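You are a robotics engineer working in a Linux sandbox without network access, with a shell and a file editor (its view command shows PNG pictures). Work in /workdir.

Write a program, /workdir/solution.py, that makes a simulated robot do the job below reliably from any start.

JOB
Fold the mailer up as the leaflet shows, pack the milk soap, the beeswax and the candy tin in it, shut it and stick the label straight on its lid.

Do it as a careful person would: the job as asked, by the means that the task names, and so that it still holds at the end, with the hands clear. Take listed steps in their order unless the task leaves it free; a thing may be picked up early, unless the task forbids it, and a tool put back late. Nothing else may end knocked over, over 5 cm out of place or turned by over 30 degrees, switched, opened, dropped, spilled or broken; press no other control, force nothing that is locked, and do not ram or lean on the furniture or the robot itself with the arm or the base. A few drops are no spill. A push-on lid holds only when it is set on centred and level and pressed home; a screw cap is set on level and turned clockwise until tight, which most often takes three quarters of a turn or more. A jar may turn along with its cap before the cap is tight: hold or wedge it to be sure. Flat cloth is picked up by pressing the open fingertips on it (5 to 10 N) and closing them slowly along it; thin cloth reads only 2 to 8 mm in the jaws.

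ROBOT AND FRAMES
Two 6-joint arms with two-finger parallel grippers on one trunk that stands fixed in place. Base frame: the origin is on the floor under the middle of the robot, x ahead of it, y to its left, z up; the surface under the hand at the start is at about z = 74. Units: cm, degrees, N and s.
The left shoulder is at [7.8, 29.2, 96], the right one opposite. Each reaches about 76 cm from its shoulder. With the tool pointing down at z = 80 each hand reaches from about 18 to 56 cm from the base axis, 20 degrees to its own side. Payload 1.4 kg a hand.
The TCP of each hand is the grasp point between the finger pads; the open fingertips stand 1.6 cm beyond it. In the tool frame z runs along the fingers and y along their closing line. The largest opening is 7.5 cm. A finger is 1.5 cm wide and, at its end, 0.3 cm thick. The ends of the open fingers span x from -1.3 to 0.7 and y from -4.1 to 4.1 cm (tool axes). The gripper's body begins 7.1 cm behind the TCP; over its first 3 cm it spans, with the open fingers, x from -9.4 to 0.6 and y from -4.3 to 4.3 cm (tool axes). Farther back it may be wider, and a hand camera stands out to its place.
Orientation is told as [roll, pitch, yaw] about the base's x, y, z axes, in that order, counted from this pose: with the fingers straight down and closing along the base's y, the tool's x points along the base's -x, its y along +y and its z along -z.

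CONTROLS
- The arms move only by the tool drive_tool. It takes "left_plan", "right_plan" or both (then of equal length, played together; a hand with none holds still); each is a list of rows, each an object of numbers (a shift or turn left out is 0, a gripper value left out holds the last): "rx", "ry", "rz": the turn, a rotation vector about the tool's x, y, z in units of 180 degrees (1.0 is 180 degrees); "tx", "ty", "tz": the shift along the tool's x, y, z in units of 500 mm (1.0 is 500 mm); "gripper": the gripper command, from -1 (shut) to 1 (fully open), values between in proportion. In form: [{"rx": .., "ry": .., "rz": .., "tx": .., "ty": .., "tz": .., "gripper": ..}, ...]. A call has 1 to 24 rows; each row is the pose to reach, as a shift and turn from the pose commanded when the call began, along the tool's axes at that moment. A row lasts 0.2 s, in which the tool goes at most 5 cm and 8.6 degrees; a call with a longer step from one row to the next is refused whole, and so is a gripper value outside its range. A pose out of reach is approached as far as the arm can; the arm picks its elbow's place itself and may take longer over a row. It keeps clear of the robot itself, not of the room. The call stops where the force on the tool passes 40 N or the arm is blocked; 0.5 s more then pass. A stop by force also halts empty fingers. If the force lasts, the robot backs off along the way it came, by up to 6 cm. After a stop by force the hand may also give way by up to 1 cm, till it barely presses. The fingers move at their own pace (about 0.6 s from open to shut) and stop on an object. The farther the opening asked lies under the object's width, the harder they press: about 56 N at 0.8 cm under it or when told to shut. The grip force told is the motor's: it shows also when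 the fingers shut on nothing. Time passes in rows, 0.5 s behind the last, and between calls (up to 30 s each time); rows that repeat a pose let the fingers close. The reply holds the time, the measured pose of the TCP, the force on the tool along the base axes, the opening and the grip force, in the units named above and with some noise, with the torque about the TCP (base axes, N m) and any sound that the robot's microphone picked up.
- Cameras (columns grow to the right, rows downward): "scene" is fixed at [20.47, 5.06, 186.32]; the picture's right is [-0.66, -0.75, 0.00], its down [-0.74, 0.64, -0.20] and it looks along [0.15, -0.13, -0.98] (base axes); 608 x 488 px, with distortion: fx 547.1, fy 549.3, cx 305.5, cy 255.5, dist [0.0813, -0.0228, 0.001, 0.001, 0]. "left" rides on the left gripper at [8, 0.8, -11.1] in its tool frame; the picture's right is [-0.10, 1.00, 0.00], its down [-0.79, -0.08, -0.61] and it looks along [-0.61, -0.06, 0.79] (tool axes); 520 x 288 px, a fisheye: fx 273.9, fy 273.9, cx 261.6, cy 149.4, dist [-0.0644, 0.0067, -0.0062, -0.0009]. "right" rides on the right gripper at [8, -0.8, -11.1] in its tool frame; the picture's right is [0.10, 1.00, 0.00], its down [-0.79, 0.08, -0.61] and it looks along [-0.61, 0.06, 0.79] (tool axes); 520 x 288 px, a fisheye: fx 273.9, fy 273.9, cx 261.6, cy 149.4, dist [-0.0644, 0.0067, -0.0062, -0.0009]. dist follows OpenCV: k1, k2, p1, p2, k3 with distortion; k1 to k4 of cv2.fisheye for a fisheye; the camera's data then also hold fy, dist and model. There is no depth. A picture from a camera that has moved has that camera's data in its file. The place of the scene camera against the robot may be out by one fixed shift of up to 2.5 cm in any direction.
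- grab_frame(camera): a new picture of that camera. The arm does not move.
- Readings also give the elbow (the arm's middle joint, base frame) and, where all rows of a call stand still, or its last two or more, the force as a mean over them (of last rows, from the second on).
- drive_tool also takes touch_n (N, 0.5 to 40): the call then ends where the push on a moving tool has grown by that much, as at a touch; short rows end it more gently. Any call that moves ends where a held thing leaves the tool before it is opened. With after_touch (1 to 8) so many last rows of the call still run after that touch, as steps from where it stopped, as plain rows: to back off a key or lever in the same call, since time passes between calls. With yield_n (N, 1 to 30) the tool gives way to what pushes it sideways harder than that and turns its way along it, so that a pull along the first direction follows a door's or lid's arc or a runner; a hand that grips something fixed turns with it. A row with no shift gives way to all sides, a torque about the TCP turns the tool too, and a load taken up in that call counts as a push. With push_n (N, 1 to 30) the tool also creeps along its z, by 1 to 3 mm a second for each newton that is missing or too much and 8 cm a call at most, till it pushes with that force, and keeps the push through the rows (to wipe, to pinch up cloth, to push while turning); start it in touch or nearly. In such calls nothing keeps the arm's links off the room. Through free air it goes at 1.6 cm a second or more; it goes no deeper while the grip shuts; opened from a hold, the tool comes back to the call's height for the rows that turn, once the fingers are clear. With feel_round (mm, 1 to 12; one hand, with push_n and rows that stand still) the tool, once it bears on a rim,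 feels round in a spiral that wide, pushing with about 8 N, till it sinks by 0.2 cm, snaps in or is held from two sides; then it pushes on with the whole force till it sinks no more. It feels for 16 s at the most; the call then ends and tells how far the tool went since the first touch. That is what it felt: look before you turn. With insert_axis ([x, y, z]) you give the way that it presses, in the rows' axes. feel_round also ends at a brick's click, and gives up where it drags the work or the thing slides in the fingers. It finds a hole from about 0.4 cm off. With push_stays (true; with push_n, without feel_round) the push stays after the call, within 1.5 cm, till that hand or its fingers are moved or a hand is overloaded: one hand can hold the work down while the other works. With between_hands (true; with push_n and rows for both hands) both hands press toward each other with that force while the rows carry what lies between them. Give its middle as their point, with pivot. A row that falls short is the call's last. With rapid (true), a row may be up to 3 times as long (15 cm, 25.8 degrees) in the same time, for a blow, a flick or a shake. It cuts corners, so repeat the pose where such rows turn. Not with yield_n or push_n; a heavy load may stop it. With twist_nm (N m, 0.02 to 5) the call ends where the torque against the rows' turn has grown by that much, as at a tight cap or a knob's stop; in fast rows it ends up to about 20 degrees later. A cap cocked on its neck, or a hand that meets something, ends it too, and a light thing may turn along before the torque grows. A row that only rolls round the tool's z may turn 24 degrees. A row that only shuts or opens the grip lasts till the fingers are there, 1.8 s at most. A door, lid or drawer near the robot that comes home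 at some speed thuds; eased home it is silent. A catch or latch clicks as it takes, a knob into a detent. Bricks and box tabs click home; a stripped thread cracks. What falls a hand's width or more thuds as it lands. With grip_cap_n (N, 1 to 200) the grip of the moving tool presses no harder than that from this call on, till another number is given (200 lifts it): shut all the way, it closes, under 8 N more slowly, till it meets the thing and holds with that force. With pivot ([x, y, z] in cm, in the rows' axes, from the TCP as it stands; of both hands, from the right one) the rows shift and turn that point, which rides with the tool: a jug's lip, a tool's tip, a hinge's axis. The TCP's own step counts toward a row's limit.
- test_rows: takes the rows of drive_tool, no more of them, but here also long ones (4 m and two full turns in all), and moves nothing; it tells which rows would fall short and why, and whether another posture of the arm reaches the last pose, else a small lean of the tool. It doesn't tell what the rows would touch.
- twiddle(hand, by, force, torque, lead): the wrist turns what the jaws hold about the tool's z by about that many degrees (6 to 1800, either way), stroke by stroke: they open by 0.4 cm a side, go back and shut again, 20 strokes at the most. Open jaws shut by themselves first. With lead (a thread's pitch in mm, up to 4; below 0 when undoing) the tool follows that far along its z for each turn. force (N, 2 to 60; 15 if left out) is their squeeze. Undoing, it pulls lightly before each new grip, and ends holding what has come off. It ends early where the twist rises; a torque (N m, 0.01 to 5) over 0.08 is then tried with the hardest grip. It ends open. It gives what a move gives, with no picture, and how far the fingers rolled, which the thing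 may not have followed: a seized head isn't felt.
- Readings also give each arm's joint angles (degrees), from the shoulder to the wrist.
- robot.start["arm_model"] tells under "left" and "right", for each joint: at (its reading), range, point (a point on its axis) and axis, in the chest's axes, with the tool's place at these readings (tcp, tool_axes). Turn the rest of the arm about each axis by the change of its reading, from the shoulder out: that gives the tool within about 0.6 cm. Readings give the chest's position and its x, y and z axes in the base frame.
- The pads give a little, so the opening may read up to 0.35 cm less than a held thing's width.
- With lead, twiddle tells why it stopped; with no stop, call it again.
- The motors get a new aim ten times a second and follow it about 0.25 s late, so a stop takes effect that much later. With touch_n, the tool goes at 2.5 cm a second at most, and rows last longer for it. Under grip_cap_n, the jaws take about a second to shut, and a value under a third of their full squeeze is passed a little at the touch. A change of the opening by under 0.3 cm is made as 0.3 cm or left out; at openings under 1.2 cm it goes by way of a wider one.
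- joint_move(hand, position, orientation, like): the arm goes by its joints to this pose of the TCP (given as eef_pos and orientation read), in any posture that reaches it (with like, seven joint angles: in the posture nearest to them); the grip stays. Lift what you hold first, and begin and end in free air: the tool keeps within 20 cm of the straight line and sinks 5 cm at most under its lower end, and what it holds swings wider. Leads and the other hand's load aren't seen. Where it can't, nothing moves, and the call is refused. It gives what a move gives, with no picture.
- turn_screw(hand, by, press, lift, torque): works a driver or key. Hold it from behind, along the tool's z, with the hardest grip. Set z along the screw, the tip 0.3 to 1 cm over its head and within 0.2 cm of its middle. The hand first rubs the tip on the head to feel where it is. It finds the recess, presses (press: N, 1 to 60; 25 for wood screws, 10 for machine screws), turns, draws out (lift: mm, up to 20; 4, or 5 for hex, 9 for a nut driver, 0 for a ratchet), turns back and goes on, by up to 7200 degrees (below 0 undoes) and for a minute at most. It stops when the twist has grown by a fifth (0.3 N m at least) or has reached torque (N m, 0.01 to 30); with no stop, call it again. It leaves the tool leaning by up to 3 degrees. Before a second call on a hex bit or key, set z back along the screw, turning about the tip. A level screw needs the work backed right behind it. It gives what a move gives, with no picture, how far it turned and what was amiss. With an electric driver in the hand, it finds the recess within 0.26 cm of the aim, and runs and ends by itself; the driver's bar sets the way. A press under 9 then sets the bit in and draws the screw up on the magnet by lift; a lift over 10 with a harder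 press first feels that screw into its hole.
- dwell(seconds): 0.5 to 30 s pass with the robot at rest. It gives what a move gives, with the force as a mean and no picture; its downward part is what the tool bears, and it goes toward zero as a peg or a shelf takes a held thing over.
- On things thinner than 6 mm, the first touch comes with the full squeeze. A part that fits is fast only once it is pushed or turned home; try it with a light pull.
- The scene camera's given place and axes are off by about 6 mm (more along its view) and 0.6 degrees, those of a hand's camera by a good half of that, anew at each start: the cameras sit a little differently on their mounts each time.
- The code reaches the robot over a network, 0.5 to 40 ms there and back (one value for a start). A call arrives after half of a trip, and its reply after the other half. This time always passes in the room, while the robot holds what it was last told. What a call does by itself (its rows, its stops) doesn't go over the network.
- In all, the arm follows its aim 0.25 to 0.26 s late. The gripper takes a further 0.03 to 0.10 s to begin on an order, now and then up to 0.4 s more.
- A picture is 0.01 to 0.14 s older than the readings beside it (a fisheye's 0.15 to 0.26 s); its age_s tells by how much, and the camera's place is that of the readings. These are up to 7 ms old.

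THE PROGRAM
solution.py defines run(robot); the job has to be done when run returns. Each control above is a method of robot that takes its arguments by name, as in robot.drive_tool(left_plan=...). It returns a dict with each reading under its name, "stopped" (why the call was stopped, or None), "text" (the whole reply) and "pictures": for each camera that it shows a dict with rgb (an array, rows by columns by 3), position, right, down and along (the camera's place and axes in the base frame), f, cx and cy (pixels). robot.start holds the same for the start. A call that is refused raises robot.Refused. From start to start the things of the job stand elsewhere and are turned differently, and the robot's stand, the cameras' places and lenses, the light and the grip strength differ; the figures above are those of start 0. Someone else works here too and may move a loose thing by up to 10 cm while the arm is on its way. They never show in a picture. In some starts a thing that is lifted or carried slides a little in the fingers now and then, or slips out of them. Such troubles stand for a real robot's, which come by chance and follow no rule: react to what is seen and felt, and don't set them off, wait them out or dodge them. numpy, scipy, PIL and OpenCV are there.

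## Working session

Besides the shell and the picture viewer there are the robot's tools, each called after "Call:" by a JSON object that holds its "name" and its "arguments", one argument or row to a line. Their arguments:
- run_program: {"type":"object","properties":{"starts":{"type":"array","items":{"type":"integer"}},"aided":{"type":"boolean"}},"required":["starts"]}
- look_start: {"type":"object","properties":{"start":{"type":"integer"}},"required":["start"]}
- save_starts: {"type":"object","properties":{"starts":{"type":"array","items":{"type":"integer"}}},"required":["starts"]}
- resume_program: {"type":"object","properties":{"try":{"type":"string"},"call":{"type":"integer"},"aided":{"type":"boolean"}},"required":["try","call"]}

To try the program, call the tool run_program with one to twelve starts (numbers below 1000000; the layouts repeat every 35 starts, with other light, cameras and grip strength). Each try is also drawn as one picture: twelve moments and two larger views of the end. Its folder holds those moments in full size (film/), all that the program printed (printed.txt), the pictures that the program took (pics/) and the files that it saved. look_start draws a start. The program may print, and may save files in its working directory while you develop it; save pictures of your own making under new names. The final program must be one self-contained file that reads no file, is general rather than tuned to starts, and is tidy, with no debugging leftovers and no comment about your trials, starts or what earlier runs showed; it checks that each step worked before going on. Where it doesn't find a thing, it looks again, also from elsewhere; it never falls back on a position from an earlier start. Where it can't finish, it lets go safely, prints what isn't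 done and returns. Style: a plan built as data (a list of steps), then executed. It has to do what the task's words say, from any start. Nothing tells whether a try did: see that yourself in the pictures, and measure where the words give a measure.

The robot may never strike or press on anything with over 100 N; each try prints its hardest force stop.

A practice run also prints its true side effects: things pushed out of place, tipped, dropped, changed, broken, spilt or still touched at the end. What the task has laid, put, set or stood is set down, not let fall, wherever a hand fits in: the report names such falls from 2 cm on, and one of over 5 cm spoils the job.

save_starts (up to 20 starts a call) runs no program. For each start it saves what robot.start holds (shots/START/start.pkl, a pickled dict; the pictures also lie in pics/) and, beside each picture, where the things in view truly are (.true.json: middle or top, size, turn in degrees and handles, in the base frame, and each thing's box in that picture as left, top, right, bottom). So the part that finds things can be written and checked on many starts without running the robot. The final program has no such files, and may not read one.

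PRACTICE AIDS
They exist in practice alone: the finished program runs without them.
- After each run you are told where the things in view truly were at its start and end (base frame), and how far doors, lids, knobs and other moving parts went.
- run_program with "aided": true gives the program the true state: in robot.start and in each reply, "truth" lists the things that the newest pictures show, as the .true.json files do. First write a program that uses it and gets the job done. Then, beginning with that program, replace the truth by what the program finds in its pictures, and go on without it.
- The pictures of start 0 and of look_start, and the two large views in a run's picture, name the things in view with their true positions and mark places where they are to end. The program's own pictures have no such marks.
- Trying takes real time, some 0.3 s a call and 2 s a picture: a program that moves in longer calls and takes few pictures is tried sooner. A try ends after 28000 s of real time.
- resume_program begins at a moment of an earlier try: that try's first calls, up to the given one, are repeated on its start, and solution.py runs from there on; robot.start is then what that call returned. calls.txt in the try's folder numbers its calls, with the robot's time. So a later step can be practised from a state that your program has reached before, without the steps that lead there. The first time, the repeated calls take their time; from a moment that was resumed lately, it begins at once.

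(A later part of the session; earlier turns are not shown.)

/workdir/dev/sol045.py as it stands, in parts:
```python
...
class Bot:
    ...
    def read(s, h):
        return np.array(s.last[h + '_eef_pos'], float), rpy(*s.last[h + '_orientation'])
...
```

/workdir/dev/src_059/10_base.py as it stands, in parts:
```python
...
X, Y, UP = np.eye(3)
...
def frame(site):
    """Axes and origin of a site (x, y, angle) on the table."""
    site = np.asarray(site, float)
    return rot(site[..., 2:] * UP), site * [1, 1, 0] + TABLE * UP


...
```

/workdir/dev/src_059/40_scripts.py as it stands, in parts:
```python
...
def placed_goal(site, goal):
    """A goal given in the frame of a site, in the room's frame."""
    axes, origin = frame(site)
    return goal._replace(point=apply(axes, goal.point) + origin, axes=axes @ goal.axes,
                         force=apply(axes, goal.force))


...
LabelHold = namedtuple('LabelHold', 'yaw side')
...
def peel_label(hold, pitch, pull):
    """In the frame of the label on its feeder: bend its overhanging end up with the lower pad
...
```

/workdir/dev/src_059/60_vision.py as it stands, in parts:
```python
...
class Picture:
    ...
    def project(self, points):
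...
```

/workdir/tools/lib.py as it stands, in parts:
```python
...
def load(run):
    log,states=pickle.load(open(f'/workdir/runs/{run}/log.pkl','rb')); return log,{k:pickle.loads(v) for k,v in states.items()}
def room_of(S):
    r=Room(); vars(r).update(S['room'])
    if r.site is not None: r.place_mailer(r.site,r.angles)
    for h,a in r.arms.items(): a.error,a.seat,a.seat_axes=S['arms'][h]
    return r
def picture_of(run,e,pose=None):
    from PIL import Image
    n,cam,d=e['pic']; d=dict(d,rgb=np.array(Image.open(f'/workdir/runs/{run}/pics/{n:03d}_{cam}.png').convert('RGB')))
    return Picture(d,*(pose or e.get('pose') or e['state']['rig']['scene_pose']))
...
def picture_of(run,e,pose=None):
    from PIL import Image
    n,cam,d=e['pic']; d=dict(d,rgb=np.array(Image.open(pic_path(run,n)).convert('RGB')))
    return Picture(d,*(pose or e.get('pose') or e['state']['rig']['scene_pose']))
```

```bash
cd /workdir; sed -n '/STEP 26 /,/STEP 28 /p' runs/059_start25/trace.txt | cut -c1-190 | sed 's/ t0 Lw.*tuck 88//' | head -40; grep -h " LABEL \| PEEL\|SEEN label" runs/059_start*/trace.txt | grep -v "^ *[0-9] \|^ *[0-9][0-9] " | cut -c1-130
```

```text
1128 #501 STEP 26 peel the label off
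1130 #502    travel r [  7.9 -51.9  99. ] | M[44.7 -1.5  0. ]
1130 #503  SEEN label scene [ 46.8 -45.9  26. ] d [-0.8 -0.5  0. ]
1130 #503  PEEL (-30, -1) (28, 1)
1141 #505    travel r [ 38.3 -45.8  84.5] | M[44.7 -1.5  0. ]
1141 #506  SEEN label scene [ 46.8 -46.1 206. ] d [-0.8 -0.7  0. ]
1144 #507    r [ -1.  -44.8   6.2] err[ 0.2 -0.1  0.1] F[0 0 2] w4.02 g0 | M[44.7 -1.5  0. ] 
1146 #508    r [ -0.2 -44.4   8.5] err[-0.1 -0.  -0. ] F[ 1  0 -1] w1.43 g0 | M[44.7 -1.5  0. ] 
1148 #509    r [ -0.2 -44.4   8.5] err[ 0.2 -0.2  0.4] F[0 1 0] w0.0 g39 | M[44.7 -1.5  0. ] 
1150 #510    r [ -1.6 -45.1  16.5] err[ 0.  -0.   0.1] F[ 0  1 -2] w0.0 g39 | M[44.7 -1.5  0. ] 
1150 #510 STEP 27 lay the label on the lid
1155 #511    travel r [41.4 -1.3 87.7] | M[44.7 -1.5  0. ]
1155 #512  LABEL None expected [ 0.4  0.  12. ] label inM [  4.7 -44.1   7.5] yaw 16 tilt 1
1155 #512 TROUBLE the label is not in the fingers | M[44.7 -1.5  0. ]
1157 #514    r [-2.4  0.8 13.7] err[-0.3  0.2  0.2] F[ 1 -2  0] w1.19 g0 | M[44.7 -1.5  0. ] 
1158 #515    r [-7.1  3.8 16.9] err[ 0.3  1.5 -0.9] F[-1 -7  0] w1.19 g0 | M[44.7 -1.5  0. ] 
1168 #517    travel r [ 21.6 -45.6  99. ] | M[44.7 -1.5  0. ]
1171 #520    travel l [ 7.9 51.9 99. ] | M[44.7 -1.5  0. ]
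1171 #521  LOOK [43.8 -2.1  0.2]  | d [-0.9 -0.6  0.2] M[44.7 -1.5  0. ]
1171 #521 STEP 26 peel the label off
1173 #522    travel l [21.6 45.6 99. ] | M[44.7 -1.5  0. ]
1174 #523    travel r [ 21.6 -45.6  99. ] | M[44.7 -1.5  0. ]
1174 #524  LOOK [43.8 -2.1  0.1]  | d [-0.9 -0.6  0.1] M[44.7 -1.5  0. ]
1174 #524  LABEL None expected [0.  0.  6.6] label inM [  4.7 -44.1   7.5] yaw 16 tilt 1
1175 #525    travel r [  7.9 -51.9  99. ] | M[44.7 -1.5  0. ]
1175 #526  SEEN label scene [ 48.6 -46.2  17.5] d [-0.8 -0.6  1.5]
1175 #526  PEEL (-20, -1) (28, 1)
1186 #528    travel r [ 40.3 -46.1  84.6] | M[44.7 -1.5  0. ]
1186 #529  SEEN label scene [ 48.5 -46.1 195. ] d [-0.9 -0.5 -1. ]
1188 #530    r [  0.8 -44.7   6.1] err[ 0.   0.1 -0.1] F[-1  1  2] w3.89 g0 | M[44.7 -1.5  0. ] 
1191 #531    r [  1.6 -44.5   8.5] err[-1.   0.  -1.6] F[ 1  0 -3] w1.46 g0 | M[44.7 -1.5  0. ] 
1192 #532    r [  1.6 -44.5   8.5] err[-0.8  0.  -1.1] F[-3  1  0] w0.84 g58 | M[44.7 -1.5  0. ] 
1195 #533    r [  0.2 -44.9  16.5] err[-0. -0.  0.] F[ 0  0 -3] w0.0 g58 | M[44.7 -1.5  0. ] 
1195 #533 STEP 27 lay the label on the lid
1198 #534    travel r [41.8 -1.6 88.2] | M[44.7 -1.5  0. ]
1198 #535  LABEL [ 0.7  0.  -5.5] expected [ 0.6  0.  12.3] label inM [ 1.1  0.  11.7] yaw -4 tilt 39
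1201 #536    r [-3.8  0.2  7.7] err[0.1 0.1 0.3] F[ 1 -1  1] w0.0 g57 | M[44.7 -1.5  0. ] 
1208 #538    travel l [46.1 -1.9 83.6] | M[44.7 -1.5  0. ]
1209 #539    l [2.3 0.2 7.6] err[-0.1 -0.2  0.1] F[-1  1  1] w0.0 g38 | M[44.7 -1.5  0. ] 
1211 #540    l [2.3 0.2 6.6] err[-0.1 -0.2  0.4] F[ 1 -1  9] w0.0 g38 | M[44.7 -1.5  0. ] 
1114 #488  SEEN label scene [ 66.1 -51.   26. ] d [-1.5 -1.1 -1. ]
1114 #488  PEEL (-20, -1) (20, 4)
1123 #491  SEEN label scene [ 66. -51. 208.] d [-1.6 -1.1  1. ]
1137 #497  LABEL [-1.6 -0.1  1. ] expected [ 0.6  0.  12.3] label inM [-0.4 -0.  12.5] yaw 2 tilt 38
1169 #511  LABEL [ 1.1 -0.3  0. ] expected [0.  0.  6.6] label inM [ 0.9 -0.3  6.6] yaw 0 tilt 2
1202 #522  LABEL [ 1.1 -0.3 -0.5] expected [0.  0.  6.6] label inM [ 1.  -0.4  6.6] yaw 0 tilt 2
1130 #503  SEEN label scene [ 46.8 -45.9  26. ] d [-0.8 -0.5  0. ]
1130 #503  PEEL (-30, -1) (28, 1)
1141 #506  SEEN label scene [ 46.8 -46.1 206. ] d [-0.8 -0.7  0. ]
1155 #512  LABEL None expected [ 0.4  0.  12. ] label inM [  4.7 -44.1   7.5] yaw 16 tilt 1
1174 #524  LABEL None expected [0.  0.  6.6] label inM [  4.7 -44.1   7.5] yaw 16 tilt 1
1175 #526  SEEN label scene [ 48.6 -46.2  17.5] d [-0.8 -0.6  1.5]
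1175 #526  PEEL (-20, -1) (28, 1)
1186 #529  SEEN label scene [ 48.5 -46.1 195. ] d [-0.9 -0.5 -1. ]
1198 #535  LABEL [ 0.7  0.  -5.5] expected [ 0.6  0.  12.3] label inM [ 1.1  0.  11.7] yaw -4 tilt 39
1232 #549  LABEL [ 0.8 -0.2  1.5] expected [0.  0.  6.6] label inM [ 0.4 -0.1  6.6] yaw 1 tilt 2
1266 #561  LABEL [ 0.9 -0.2  1.5] expected [0.  0.  6.6] label inM [ 0.5 -0.2  6.6] yaw 1 tilt 2
1020 #461  SEEN label scene [ 43.8 -36.7  34. ] d [ 0.2 -0.3  0. ]
1020 #461  PEEL (10, 1) (20, 8)
1026 #463  SEEN label scene [ 43.8 -36.6  34.5] d [ 0.2 -0.2  0.5]
1042 #469  LABEL [-0.3  0.3  0.5] expected [ 0.6  0.  12.3] label inM [ 0.2  0.1 12.3] yaw 0 tilt 38
1071 #482  LABEL [ 0.2 -0.2 -0.5] expected [0.  0.  6.6] label inM [-0.  -0.4  6.6] yaw -1 tilt 2
1106 #494  LABEL [ 0.2 -0.2 -0.5] expected [0.  0.  6.6] label inM [-0.  -0.4  6.6] yaw -1 tilt 2
1040 #474  SEEN label scene [ 54.  -30.7  16. ] d [-1.8  0.6  0. ]
1040 #474  PEEL (0, -1) (20, 8)
1051 #477  SEEN label scene [ 53.9 -30.8  18. ] d [-1.9  0.5  2. ]
1064 #483  LABEL [-0.1 -0.5 -0.5] expected [ 0.6  0.  12.3] label inM [ 0.4 -0.5 12.1] yaw 0 tilt 38
1096 #497  LABEL [ 0.6 -0.1  0.5] expected [0.  0.  6.6] label inM [ 0.2 -0.2  6.7] yaw 1 tilt 2
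1128 #508  LABEL [ 0.6 -0.1  0.5] expected [0.  0.  6.6] label inM [ 0.2 -0.2  6.7] yaw 1 tilt 2
 993 #457  SEEN label scene [ 65.8 -43.  -17.5] d [0.5 0.2 1.5]
 993 #457  PEEL (0, -1) (20, 8)
1001 #460  SEEN label scene [ 65.8 -43.  162.5] d [0.5 0.2 1.5]
1014 #466  LABEL [-0.5  0.1 -2. ] expected [ 0.6  0.  12.3] label inM [ 0.2  0.  12.1] yaw 0 tilt 38
1046 #480  LABEL [ 0.7 -0.2  1. ] expected [0.  0.  6.6] label inM [ 0.3 -0.3  6.7] yaw 1 tilt 2
1081 #492  LABEL [ 0.7 -0.2  1. ] expected [0.  0.  6.6] label inM [ 0.3 -0.3  6.7] yaw 1 tilt 2
 997 #473  SEEN label scene [ 66.3 -46.7   1.5] d [-0.3 -1.1 -0.5]
 997 #473  PEEL (0, -1) (20, 8)
1005 #476  SEEN label scene [ 66.3 -46.8   1.5] d [-0.3 -1.1 -0.5]
1018 #482  LABEL [-0.2 -0.1  0. ] expected [ 0.6  0.  12.3] label inM [ 0.6 -0.  11.9] yaw 0 tilt 39
1052 #496  LABEL [ 0.4 -0.1  0.5] expected [0.  0.  6.6] label inM [ 0.3 -0.1  6.6] yaw -1 tilt 2
1086 #508  LABEL [ 0.4 -0.1  0.5] expected [0.  0.  6.6] label inM [ 0.3 -0.1  6.6] yaw -1 tilt 2
 974 #453  SEEN label scene [ 54.8 -50.4  24. ] d [-0.8  0.2  0. ]
 974 #453  PEEL (-20, -1) (20, 8)
 982 #456  SEEN label scene [ 54.8 -50.5  26. ] d [-0.8  0.1  2. ]
 995 #462  LABEL [-0.4  0.1  1.5] expected [ 0.4  0.  12. ] label inM [ 0.1 -0.1 11.6] yaw 1 tilt 35
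1028 #476  LABEL [ 0.6 -0.8 -2.5] expected [0.  0.  6.6] label inM [ 0.4 -0.9  6.6] yaw -1 tilt 2
1062 #488  LABEL [ 0.6 -0.8 -2.5] expected [0.  0.  6.6] label inM [ 0.4 -0.9  6.6] yaw -1 tilt 2
1130 #547  SEEN label scene [ 45.1 -35.1   6. ] d [-0.2  2.5  0. ]
1130 #547  PEEL (20, 1) (20, 8)
1135 #549  SEEN label scene [ 45.1 -35.1   6. ] d [-0.2  2.5  0. ]
1148 #555  LABEL [ 0.2 -0.4  1. ] expected [ 0.6  0.  12.3] label inM [ 0.6 -0.8 11.9] yaw -1 tilt 39
1178 #568  LABEL [ 0.3 -0.2 -3. ] expected [0.  0.  6.6] label inM [ 0.3 -0.3  6.6] yaw -1 tilt 2
1212 #579  LABEL [ 0.3 -0.2 -2.5] expected [0.  0.  6.6] label inM [ 0.3 -0.3  6.6] yaw -1 tilt 2
1045 #458  SEEN label scene [ 45.2 -29.9 -12. ] d [-1.1  0.3  1. ]
1045 #458  PEEL (0, -1) (20, 4)
1054 #461  SEEN label scene [ 45.2 -29.8 167. ] d [-1.1  0.4  0. ]
1066 #467  LABEL [-0.2  0.1  0. ] expected [ 0.6  0.  12.3] label inM [ 0.4  0.3 12.2] yaw 0 tilt 38
1098 #481  LABEL [ 0.5 -0.2 -1. ] expected [0.  0.  6.6] label inM [0.4 0.  6.6] yaw 0 tilt 2
1131 #492  LABEL [ 0.6 -0.2  0. ] expected [0.  0.  6.6] label inM [ 0.4 -0.1  6.6] yaw 0 tilt 2
1038 #464  SEEN label scene [ 59.  -18.4 -15. ] d [0.1 0.6 0. ]
1038 #464  PEEL (0, -1) (20, 8)
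1047 #467  SEEN label scene [ 59.1 -18.4 164. ] d [ 0.2  0.6 -1. ]
1058 #473  LABEL [0.2 0.2 0. ] expected [ 0.6  0.  12.3] label inM [ 0.8  0.5 11.9] yaw 0 tilt 39
1090 #487  LABEL [ 0.1 -0.3 -1.5] expected [0.  0.  6.6] label inM [ 0.1 -0.2  6.7] yaw 0 tilt 2
1124 #499  LABEL [ 0.1 -0.4 -1.5] expected [0.  0.  6.6] label inM [ 0.1 -0.2  6.7] yaw 0 tilt 2
 987 #453  SEEN label scene [ 56.6 -39.3  -3. ] d [-0.6 -0.8 -1. ]
 987 #453  PEEL (0, -1) (20, 8)
 996 #456  SEEN label scene [ 56.6 -39.3  -3. ] d [-0.6 -0.8 -1. ]
1008 #462  LABEL [-0.2  0.2  1. ] expected [ 0.6  0.  12.3] label inM [ 0.4  0.2 11.8] yaw 1 tilt 39
1040 #476  LABEL [ 0.9 -0.4 -1. ] expected [0.  0.  6.6] label inM [ 0.5 -0.3  6.7] yaw 0 tilt 2
1075 #488  LABEL [ 0.9 -0.4 -0.5] expected [0.  0.  6.6] label inM [ 0.5 -0.3  6.7] yaw 0 tilt 2
```

```bash
cd /workdir; for s in 7 24 25 27 28 29 30 31 32 33 34; do echo "== $s"; sed -n '/STEP 26 /,/STEP 27 /p' runs/059_start$s/trace.txt | grep -E "^ *[0-9]+ #[0-9]+    r \[" | head -4 | sed 's/|.*//; s/^ *[0-9]* #[0-9]* *r \[[^]]*\]//' | tr '\n' ';'; echo; done; ls runs/059_start25/film; grep -n "1141\|1150\|1155" runs/059_start25/calls.txt
```

```text
== 7
 err[-0.1 -0.1  0.1] F[-1  0  2] w3.94 g0 ; err[-0.1 -0.1  0.1] F[0 0 2] w1.41 g0 ; err[-0.2 -0.   0.1] F[-1 -1  1] w0.03 g56 ; err[-0.1 -0.   0.1] F[ 2  0 -2] w0.03 g57 ;
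== 24
 err[-0.   0.1  0.1] F[-1  0  1] w3.88 g0 ; err[-0.2 -0.1 -0.3] F[0 0 0] w1.38 g0 ; err[ 0.  -0.   0.2] F[1 0 1] w0.03 g59 ; err[-0.1 -0.1 -0.3] F[ 0  0 -2] w0.03 g59 ;
== 25
 err[ 0.2 -0.1  0.1] F[0 0 2] w4.02 g0 ; err[-0.1 -0.  -0. ] F[ 1  0 -1] w1.43 g0 ; err[ 0.2 -0.2  0.4] F[0 1 0] w0.0 g39 ; err[ 0.  -0.   0.1] F[ 0  1 -2] w0.0 g39 ;
== 27
 err[-0.1  0.2 -0.1] F[ 0 -1  0] w4.02 g0 ; err[-0.1 -0.  -0. ] F[-1  0  1] w1.35 g0 ; err[ 0.  -0.1 -0.2] F[-1  2  1] w0.03 g52 ; err[-0.  -0.1  0. ] F[0 1 0] w0.03 g52 ;
== 28
 err[0.  0.1 0.1] F[-1  1  2] w3.98 g0 ; err[-0.1  0.   0.1] F[1 0 1] w1.4 g0 ; err[-0.2  0.  -0. ] F[-1  1  1] w0.03 g58 ; err[-0.   0.1  0.1] F[ 1  0 -3] w0.03 g58 ;
== 29
 err[-0.  -0.1  0. ] F[-2  1  1] w4.01 g0 ; err[-0.  -0.  -0.1] F[ 1 -1  0] w1.39 g0 ; err[0.  0.1 0.2] F[ 0 -1  2] w0.03 g50 ; err[-0.1  0.  -0.1] F[ 1  0 -3] w0.03 g52 ;
== 30
 err[-0.   0.1 -0. ] F[-2 -1  2] w3.89 g0 ; err[-0.  -0.  -0.2] F[ 1  0 -1] w1.39 g0 ; err[ 0.1 -0.1  0.3] F[-1  0  2] w0.03 g57 ; err[-0.1  0.  -0.1] F[-1  1 -2] w0.03 g58 ;
== 31
 err[ 0.2 -0.1  0. ] F[-1  1  1] w4.13 g0 ; err[0.1 0.  0.1] F[0 2 1] w1.43 g0 ; err[-0.   0.   0.1] F[0 0 3] w0.03 g47 ; err[0.  0.1 0.1] F[ 1  1 -2] w0.03 g47 ;
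== 32
 err[0.1 0.  0.1] F[-1  0  1] w4.14 g0 ; err[-0. -0.  0.] F[0 0 1] w1.45 g0 ; err[-0.2 -0.   0. ] F[-1  0  2] w0.02 g48 ; err[-0.  -0.1 -0.1] F[ 0 -1 -2] w0.02 g48 ;
== 33
 err[ 0.  -0.1 -0.1] F[-1  0  2] w4.06 g0 ; err[-0.2 -0.  -0.2] F[ 0 -1  1] w1.39 g0 ; err[-0.2 -0.1 -0.1] F[0 1 3] w0.03 g51 ; err[-0.1  0.   0.1] F[-1 -1 -2] w0.03 g51 ;
== 34
 err[0.2 0.3 0.8] F[-2  0  2] w4.16 g0 ; err[-0.2  0.1 -0.1] F[1 0 0] w1.36 g0 ; err[-0.1  0.1  0.1] F[ 2 -1  2] w0.02 g51 ; err[-0.  -0.1 -0. ] F[ 1  1 -1] w0.02 g51 ;
00_0s.png
01_157s.png
02_348s.png
03_548s.png
04_695s.png
05_878s.png
06_909s.png
07_1026s.png
08_1128s.png
09_1174s.png
10_1198s.png
11_1266s.png
505:505 1141.3 s drive_tool
506:506 1141.3 s grab_frame
510:510 1150.1 s drive_tool
511:511 1155.0 s drive_tool
512:512 1155.0 s grab_frame
513:513 1155.2 s grab_frame
```

```bash
cd /workdir; python3 - <<'E'
exec(open('/workdir/tools/lib.py').read())
run='059_start25'; log,S=load(run)
es=[e for e in log if e['kind']=='sighted' and e['name']=='label' and e['pic'][0]>400]
r=room_of(es[0]['state']); print(r.arms['right'].error)
ims=[]
for c,hold,pitch,lab in ((506,LabelHold(-30,-1),28,es[0]['found']),(513,None,0,None),(529,LabelHold(-20,-1),28,es[2]['found'])):
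    e=dict(es[0],pic=(c,'scene',es[0]['pic'][2])); P=picture_of(run,e)
    cc=P.project(frame(es[0]['found'])[1]+8*UP).astype(int); K=4;R=65
    M=np.array([[K,0,K*(R-cc[0])],[0,K,K*(R-cc[1])]],float); im=cv2.warpAffine(P.lens['rgb'],M,(2*K*R,2*K*R),flags=cv2.INTER_CUBIC)
    if hold:
        g=placed_goal(lab,peel_label(hold,pitch,1)[0].goal); tip=g.point-g.axes@g.offset
        for s in(1,-1):
            pts=np.array([tip+g.axes@[x,s*2,z] for x,z in((0.7,-5),(0.7,0),(-0.7,0),(-4.2,-3.2))])
            cv2.polylines(im,[np.round(P.project(pts)*K+M[:,2]).astype(np.int32)],False,(255,0,0) if s>0 else (0,255,255),1)
    ims.append(im)
cv2.imwrite('dev/v.jpg',np.concatenate(ims,1)[...,::-1],[1,88])
E
```

```text
[ 0.39  0.66  0.28 -2.56  2.9   5.35 -1.89 -0.52  0.17 -0.12 -0.77 -0.43  0.07 -0.16 -0.19 -0.26  0.05]
```

View /workdir/dev/v.jpg

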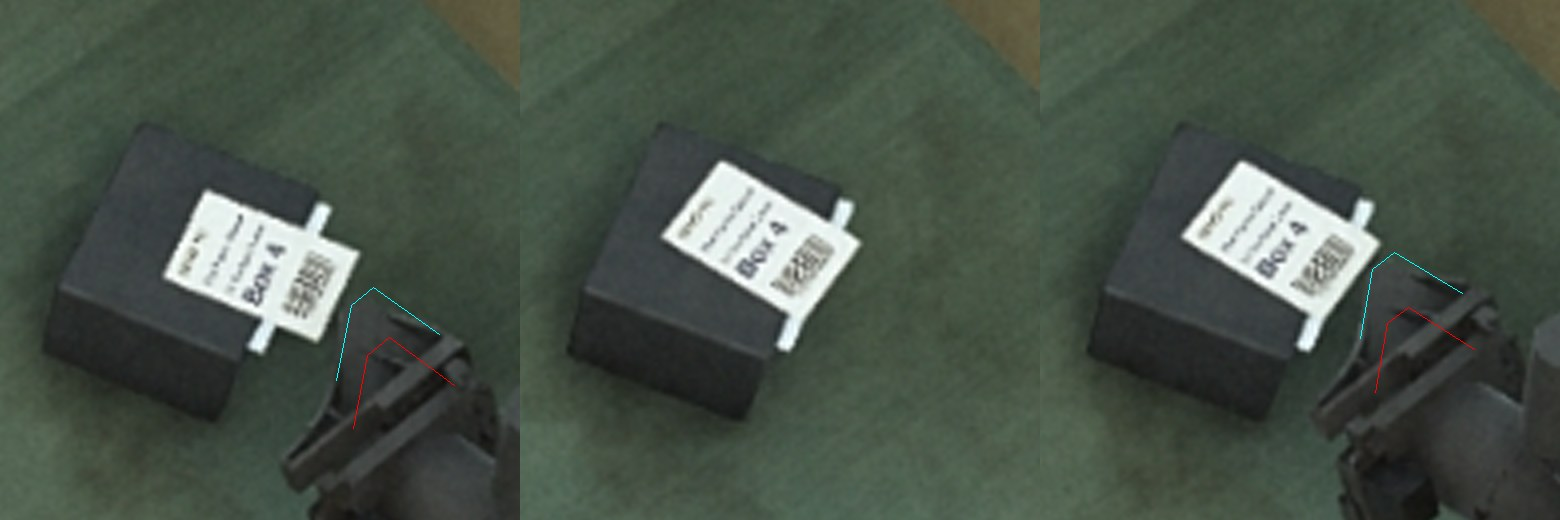

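```bash
cd /workdir; for s in 24 30 31 34; do echo "== $s"; grep -B8 -A6 "TROUBLE the left hand is 0.0" runs/059_start$s/trace.txt | sed 's/M\[[^]]*\] t0//' | cut -c1-170; done
```

```text
== 24
 148 #62  SEEN beeswax left [49.2 11.  73. ] d [-2.  -1.2  0. ]
 150 #63    l [ 6.4 20.   3. ] err[-0.2  0.2 -0.6] F[ 4 -2 -1] w5.4 g0 |   beeswax inM [ 7.  21.4  0.8] yaw 89 tilt 0
 151 #64    l [ 6.4 21.2  0.8] err[0.  0.1 0. ] F[ 1 -1  0] w5.4 g0 |   beeswax inM [ 7.  21.4  0.8] yaw 89 tilt 0
 155 #65    l [ 6.4 21.2  0.8] err[-0.1  0.2 -0. ] F[-3 -1  2] w2.95 g13 |   beeswax inM [ 7.  21.3  0.9] yaw 88 tilt 0
 156 #66    l [ 6.4 21.2  3.8] err[-0.1  0.3 -0.3] F[ 0  0 -2] w2.95 g14 |   beeswax inM [ 7.  21.4  3.4] yaw 88 tilt 0
 156 #67 SLIP stopped in row 6 (left hand): the held t  
 158 #68    r [ -6.  -41.   25.2] err[-0.1 -0.   0.1] F[ 1 -1  0] w7.5 g0 |   beeswax inM [ 6.9 25.9  0.8] yaw 86 tilt 0
 161 #69    travel l [52.  46.  77.8] |  
 161 #69 TROUBLE the left hand is 0.0 cm open |  
 164 #72    l [-0.6 55.7  3.8] err[-0.1  0.  -0.1] F[ 0 -1  1] w1.2 g0 |   
 166 #73    l [-3.1 54.  10. ] err[ 0.1  0.1 -0.1] F[ 2  1 -1] w1.2 g0 |   
 168 #74    travel l [21.6 45.6 99. ] |  
 169 #75    travel r [ 21.6 -45.6  99. ] |  
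 174 #78    travel l [ 0.3 51.3 99. ] |  
 174 #79  LOOK [ 36.9  -7.7 -14.7]  | d [-1.5 -1.1  0.3]  
== 30
  66 #36  CAL 4 4 [-0.8  0.4  0.1 -2.3 -2.3 -2.3 -1.1 -1.2  0.  -0.2 -0.7  0.   0.  -0.3 -0.3 -0.2 -0. ]
  66 #36 STEP 2 turn the blank across the table
  66 #36  SITE [44. -4. 90.] 1.0
  90 #37    travel l [56.5 25.  81.7] |  
  91 #39  SEEN beeswax left [60.4 24.7 -9.5] d [-0.3 -1.1  0.5]
  92 #40    l [30.9 27.2  3. ] err[-0.   0.1  0.2] F[-2  1  1] w5.31 g0 |   beeswax inM [30.1 31.3  0.8] yaw -43 tilt 0
  93 #41    l [31.8 26.3  0.8] err[-0.1  0.1  0.1] F[-1  1  2] w5.31 g0 |   beeswax inM [28.7 34.9  0.8] yaw -44 tilt 0
  98 #42    l [31.8 26.3  0.8] err[ 0.1 -0.1  0.2] F[-1  1  1] w0.0 g11 |   beeswax inM [28.7 34.9  0.8] yaw -44 tilt 0
  98 #42 TROUBLE the left hand is 0.0 cm open |  
 101 #45    l [31.8 26.3  0.8] err[ 0.1 -0.1  0.2] F[-1  1  0] w1.19 g0 |   
 102 #46    l [29.6 28.3  7. ] err[-0.  -0.1 -0.2] F[ 4 -2 -1] w1.19 g0 |   
 106 #47    travel l [21.6 45.6 99. ] |  
 107 #48    travel r [ 21.6 -45.6  99. ] |  
 111 #51    travel l [ 0.3 51.3 99. ] |  
 111 #52  LOOK [ 47.  -14.4  31.5]  | d [-0.2 -1.2 -0.5]  
--
 836 #385  SEEN candy tin left [40.8 46.4 17.5] d [  0.7  -0.5 -37.5]
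 837 #386    l [-9.8 49.4  3. ] err[ 0.   0.  -0.1] F[-2 -1  1] w7.29 g0 |   candy tin inM [-9.1 49.5  0.9] yaw 61 tilt 0
 839 #387    l [-8.8 50.1  0.8] err[-0.1 -0.1 -0.1] F[-1 -2  2] w7.29 g0 |   candy tin inM [-9.1 49.5  0.9] yaw 61 tilt 0
 843 #388    l [-8.8 50.1  0.8] err[ 0.   0.1 -0.1] F[-1  0  0] w4.82 g13 |   candy tin inM [-9.1 49.4  0.9] yaw 61 tilt 0
 844 #389    l [-8.8 50.1  3.8] err[-0.3 -0.2 -0.2] F[-1 -2 -2] w4.82 g12 |   candy tin inM [-9.5 49.2  3.7] yaw 61 tilt 1
 844 #390 SLIP stopped in row 6 (left hand): the held t  
 847 #391    r [-17.7 -43.4  25. ] err[ 0.1  0.  -0.1] F[2 0 1] w3.04 g0 |   candy tin inM [-6.2 44.7  0.9] yaw 66 tilt 0
 848 #392    travel l [42.7 10.9 78.5] |  
 848 #393 TROUBLE the left hand is 0.0 cm open |  
 851 #396    l [-3.  15.   4.5] err[-0.2  0.  -0.1] F[-2  0  1] w1.19 g0 |   
 853 #397    l [-6.  15.  10.7] err[ 0.  -0.1  0. ] F[ 2 -1 -1] w1.19 g0 |   
 856 #398    travel l [21.6 45.6 99. ] |  
 861 #401    travel l [ 0.3 51.3 99. ] |  
 861 #402  LOOK [44.  -4.4 -6.4] back 89 | d [-0.  -1.1 -0.4]  
 861 #402  SEEN candy tin scene [42.7 40.4 13.5] d [  0.2  -1.4 -46.5]
== 31
 139 #61    travel l [ 49.7  43.5 100.8] |  
 140 #63  SEEN beeswax left [55.5 40.  11. ] d [-0.5  0.2 -1. ]
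 140 #63  SEEN candy tin left [67.4 19.4  9. ] d [ -0.5  -0.  -59. ]
 146 #64    travel l [62.8 19.8 81.4] |  
 147 #66  SEEN candy tin left [68.2 19.6 14. ] d [  0.3   0.2 -54. ]
 148 #67    l [30.  17.9  2.8] err[0.2 0.1 0.1] F[-7  3  1] w7.37 g0 |   candy tin inM [34.  22.6  0.9] yaw 51 tilt 0
 150 #68    l [31.3 17.3  0.8] err[0.2 0.  0.2] F[-6  3  1] w7.37 g0 |   candy tin inM [34.1 22.8  0.9] yaw 51 tilt 0
 156 #69    l [31.3 17.3  0.8] err[-0.1  0.2 -0.2] F[-3  1  0] w0.0 g13 |   candy tin inM [34.1 22.8  0.9] yaw 51 tilt 0
 156 #69 TROUBLE the left hand is 0.0 cm open |  
 159 #72    l [31.3 17.3  0.8] err[ 0.   0.2 -0.2] F[0 0 0] w1.19 g0 |   
 160 #73    l [28.2 18.7  6.7] err[-0.3 -0.1 -0.5] F[ 4 -3  0] w1.19 g0 |   
 164 #74    travel l [21.6 45.6 99. ] |  
 165 #75    travel r [ 21.6 -45.6  99. ] |  
 170 #78    travel l [ 0.3 51.3 99. ] |  
 170 #79  LOOK [43.6 -6.4 17.7]  | d [-0.7  0.1 -0.3]  
== 34
  73 #35  CAL 4 4 [ 0.4  0.3  0.3 -1.8 -1.2  1.6 -0.3 -0.5  0.2 -0.3 -0.5 -0.  -0.1 -0.1  0.  -0.1  0. ]
  73 #35 STEP 2 turn the blank across the table
  73 #35  SITE [42.  8. 90.] 1.0
  99 #36    travel l [47.5 33.1 81.7] |  
 100 #38  SEEN milk soap left [51.  33.3 -3. ] d [-0.8  0.7  2. ]
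 101 #39    l [11.4 24.1  3. ] err[-0.1 -0.1 -0.1] F[-3 -1  1] w7.19 g0 |   milk soap inM [15.9 29.   1. ] yaw -2 tilt 0
 103 #40    l [12.7 24.1  0.8] err[0.5 0.  0.9] F[-4  1  5] w6.91 g0 |   milk soap inM [17.6 29.7  1. ] yaw 0 tilt 0
 109 #41    l [12.7 24.1  0.8] err[ 0.2 -0.1  0.1] F[-1  0  0] w0.0 g39 |   milk soap inM [17.6 29.7  1. ] yaw 1 tilt 0
 109 #41 TROUBLE the left hand is 0.0 cm open |  
 112 #44    l [12.7 24.1  0.8] err[ 0.2 -0.2  0.1] F[-1  0  1] w1.21 g0 |   
 114 #45    l [ 9.7 24.1  7. ] err[-0.1  0.1 -0.2] F[ 4  1 -1] w1.21 g0 |   
 116 #46    travel l [21.6 45.6 99. ] |  
 117 #47    travel r [ 21.6 -45.6  99. ] |  
 122 #50    travel l [ 0.3 51.3 99. ] |  
 122 #51  LOOK [37.3  9.8 -2.5]  | d [-0.1  0.2  0.5]  
```

```bash
cd /workdir; for s in 27 28; do echo "== $s"; grep -B7 -A12 "TROUBLE .* would meet" runs/059_start$s/trace.txt | cut -c1-200; done; cat tools/clr.py | head -30
```

```text
== 27
 196 #84    travel r [ 21.6 -45.6  99. ] | M[42.4  6.8 84. ] t0 
 196 #85  LOOK [42.   6.4 84.8]  | d [-0.4 -0.4  0.8] M[42.4  6.8 84. ] t0 
 196 #85  SITE [40.  6. 90.] 1.0
 223 #86    travel l [55.9 18.3 79. ] | M[42.4  6.8 84. ] t0 
 229 #87    travel r [40.8 -7.2 78.9] | M[42.4  6.8 84. ] t0 
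 230 #89    l [ 13.  -12.7   1.2] err[-0.2  0.3 -0. ] F[-1 -1  1] w0.0 g0 r [-13.7  -0.    1.1] err[ 0.3  0.2 -0.1] F[ 1 -1  1] w0.0 g37 | M[42.4  6.8 84. ] t0  
 232 #90    l [ 12.5 -12.1   0.1] err[0. 0. 0.] F[4 2 3] w0.0 g0 r [-11.2  -0.1  -0.1] err[0. 0. 0.] F[-6  3  4] w0.0 g38 | M[42.5  7.3 84. ] t0  
 232 #90 TROUBLE left hand out of reach, approached as far as the arm can: row 9 (row 9: the arm would meet the other arm; short by 0.4 cm and 1.0 degrees) | M[42.5  7.3 84. ] t0 
 233 #92    l [ 12.5 -12.1   0.1] err[ 0.2 -0.5  0.1] F[ 4 -4  5] w1.14 g0 | M[42.3  7.3 84. ] t0  
 235 #93    l [13.3 -9.8  2.2] err[0. 0. 0.] F[ 4 -3 -2] w1.17 g0 | M[40.6  6.9 90. ] t4 Rbe 6 
 236 #94    r [-11.2  -0.1  -0.1] err[-0.8  0.7  0.1] F[-4  1  4] w1.14 g0 | M[40.6  7.  90. ] t4 front 3 Rbe 6 
 238 #95    r [-12.    0.4   4.7] err[0. 0. 0.] F[-4  1 -1] w1.17 g0 | M[40.7  6.8 91. ] t8 Rbe 4 
 243 #96    travel l [21.6 45.6 99. ] | M[ 40.6   8.2 100. ] t0 Rbe 4
 249 #97    travel r [ 21.6 -45.6  99. ] | M[ 40.6   8.2 100. ] t0 Rbe 4
 254 #100    travel l [ 0.3 51.3 99. ] | M[ 40.6   8.2 100. ] t0 Rbe 4
 254 #101  LOOK [ 40.2   7.8 100.3]  | d [-0.4 -0.4  0.3] M[ 40.6   8.2 100. ] t0 Rbe 4
 254 #101  SEEN milk soap scene [39.6 59.  42. ] d [-0.9 -0.9  0. ]
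 254 #101  SEEN beeswax scene [57.2 59.  31. ] d [-1.  -0.7  2. ]
 254 #101  SEEN candy tin scene [40.2 43.9 -1. ] d [-0.7 -0.2 34. ]
 254 #101 STEP 2 turn the blank across the table
== 28
 136 #62  LOOK [37.2 -0.8 -8.8]  | d [-1.7  0.5  0.2] M[38.9 -1.3 -9. ] t0 
 136 #62  SEEN milk soap scene [40.5 54.5 32. ] d [-1.7  0.8 -4. ]
 136 #62  SEEN beeswax scene [54.4 54.1 26. ] d [-1.4  0.2  0. ]
 136 #62  SEEN candy tin scene [57.9 37.5 14. ] d [ -1.4   0.5 -68. ]
 138 #63    travel l [21.6 45.6 99. ] | M[38.9 -1.3 -9. ] t0 
 139 #64    travel r [ 21.6 -45.6  99. ] | M[38.9 -1.3 -9. ] t0 
 146 #66    travel l [52.   9.8 78.9] | M[38.9 -1.3 -9. ] t0 
 154 #68 TROUBLE right hand out of reach, approached as far as the arm can: row 3 (row 3: the arm would meet the other arm; short by 1.9 cm and 5.0 degrees) | M[38.9 -1.3 -9. ] t0 
 156 #70    l [13.  12.7  4.9] err[-0.2 -0.3  0.2] F[-1  1  0] w1.2 g0 | M[38.9 -1.3 -9. ] t0  
 158 #71    l [12.4 12.9 11.9] err[ 0.7 -0.7  0.9] F[-1  0  1] w1.2 g0 | M[38.9 -1.3 -9. ] t0  
 159 #72    r [-12.   -3.9   7.2] err[-0.  0. -0.] F[0 0 1] w1.71 g0 | M[38.9 -1.3 -9. ] t0  
 160 #73    r [-11.8  -3.8   8. ] err[0. 0. 0.] F[-1  0 -1] w1.71 g0 | M[38.9 -1.3 -9. ] t0  
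 167 #75    travel l [21.6 45.6 99. ] | M[38.9 -1.3 -9. ] t0 
 174 #77    travel r [ 21.6 -45.6  99. ] | M[38.9 -1.3 -9. ] t0 
 178 #80    travel l [ 0.3 51.3 99. ] | M[38.9 -1.3 -9. ] t0 
 178 #81  LOOK [37.2 -0.8 -8.8]  | d [-1.7  0.5  0.2] M[38.9 -1.3 -9. ] t0 
 178 #81  SEEN milk soap scene [40.5 54.5 32. ] d [-1.7  0.8 -4. ]
 178 #81  SEEN beeswax scene [54.3 54.1 30.5] d [-1.5  0.2  4.5]
 178 #81  SEEN candy tin scene [57.9 37.5 14. ] d [ -1.4   0.5 -68. ]
 178 #81 STEP 2 turn the blank across the table
exec(open('/workdir/tools/lib.py').read())
def panel_pts(angles,names,sp=.4):
    placed=fold_panels(angles); o=[]
    for n in names:
        ol=np.array(PANELS[n].outline,np.float32); lo,hi=ol.min(0),ol.max(0)
        g=[(x,y,0) for x in np.arange(lo[0],hi[0],sp) for y in np.arange(lo[1],hi[1],sp) if cv2.pointPolygonTest(ol,(float(x),float(y)),False)>=0]
        p=np.r_[g,trace_outline(PANELS[n].outline,sp)[0]]; o.append(p@placed[n][0].T+placed[n][1])
    return KDTree(np.concatenate(o))
def tool_hull(hand,g):
    local=(TOOL_ENDS+TOOL_SPREAD*g.width)*[1,SIGN[hand],1]; return local@g.axes.T+g.point-g.axes@g.offset
def clr(hand,g,tree):
    return (tree.query(hull_points(tool_hull(hand,g),12))[0].min(-1)-HULL_RADIUS[:14]).min()-.14
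def track_of(script,hand):
    now=None; out=[]
    for e in script:
        if isinstance(e,Travel) and e.hand==hand and e.goal: now=e.goal; out.append(now)
        for m in (e.moves if isinstance(e,Scoop) else [e]):
            if isinstance(m,Move) and hand in m.goals:
                t=interpolate({hand:now or m.goals[hand][0]},{hand:m.goals[hand]},1,5)[hand]; out+=t; now=m.goals[hand][-1]
    return out
```

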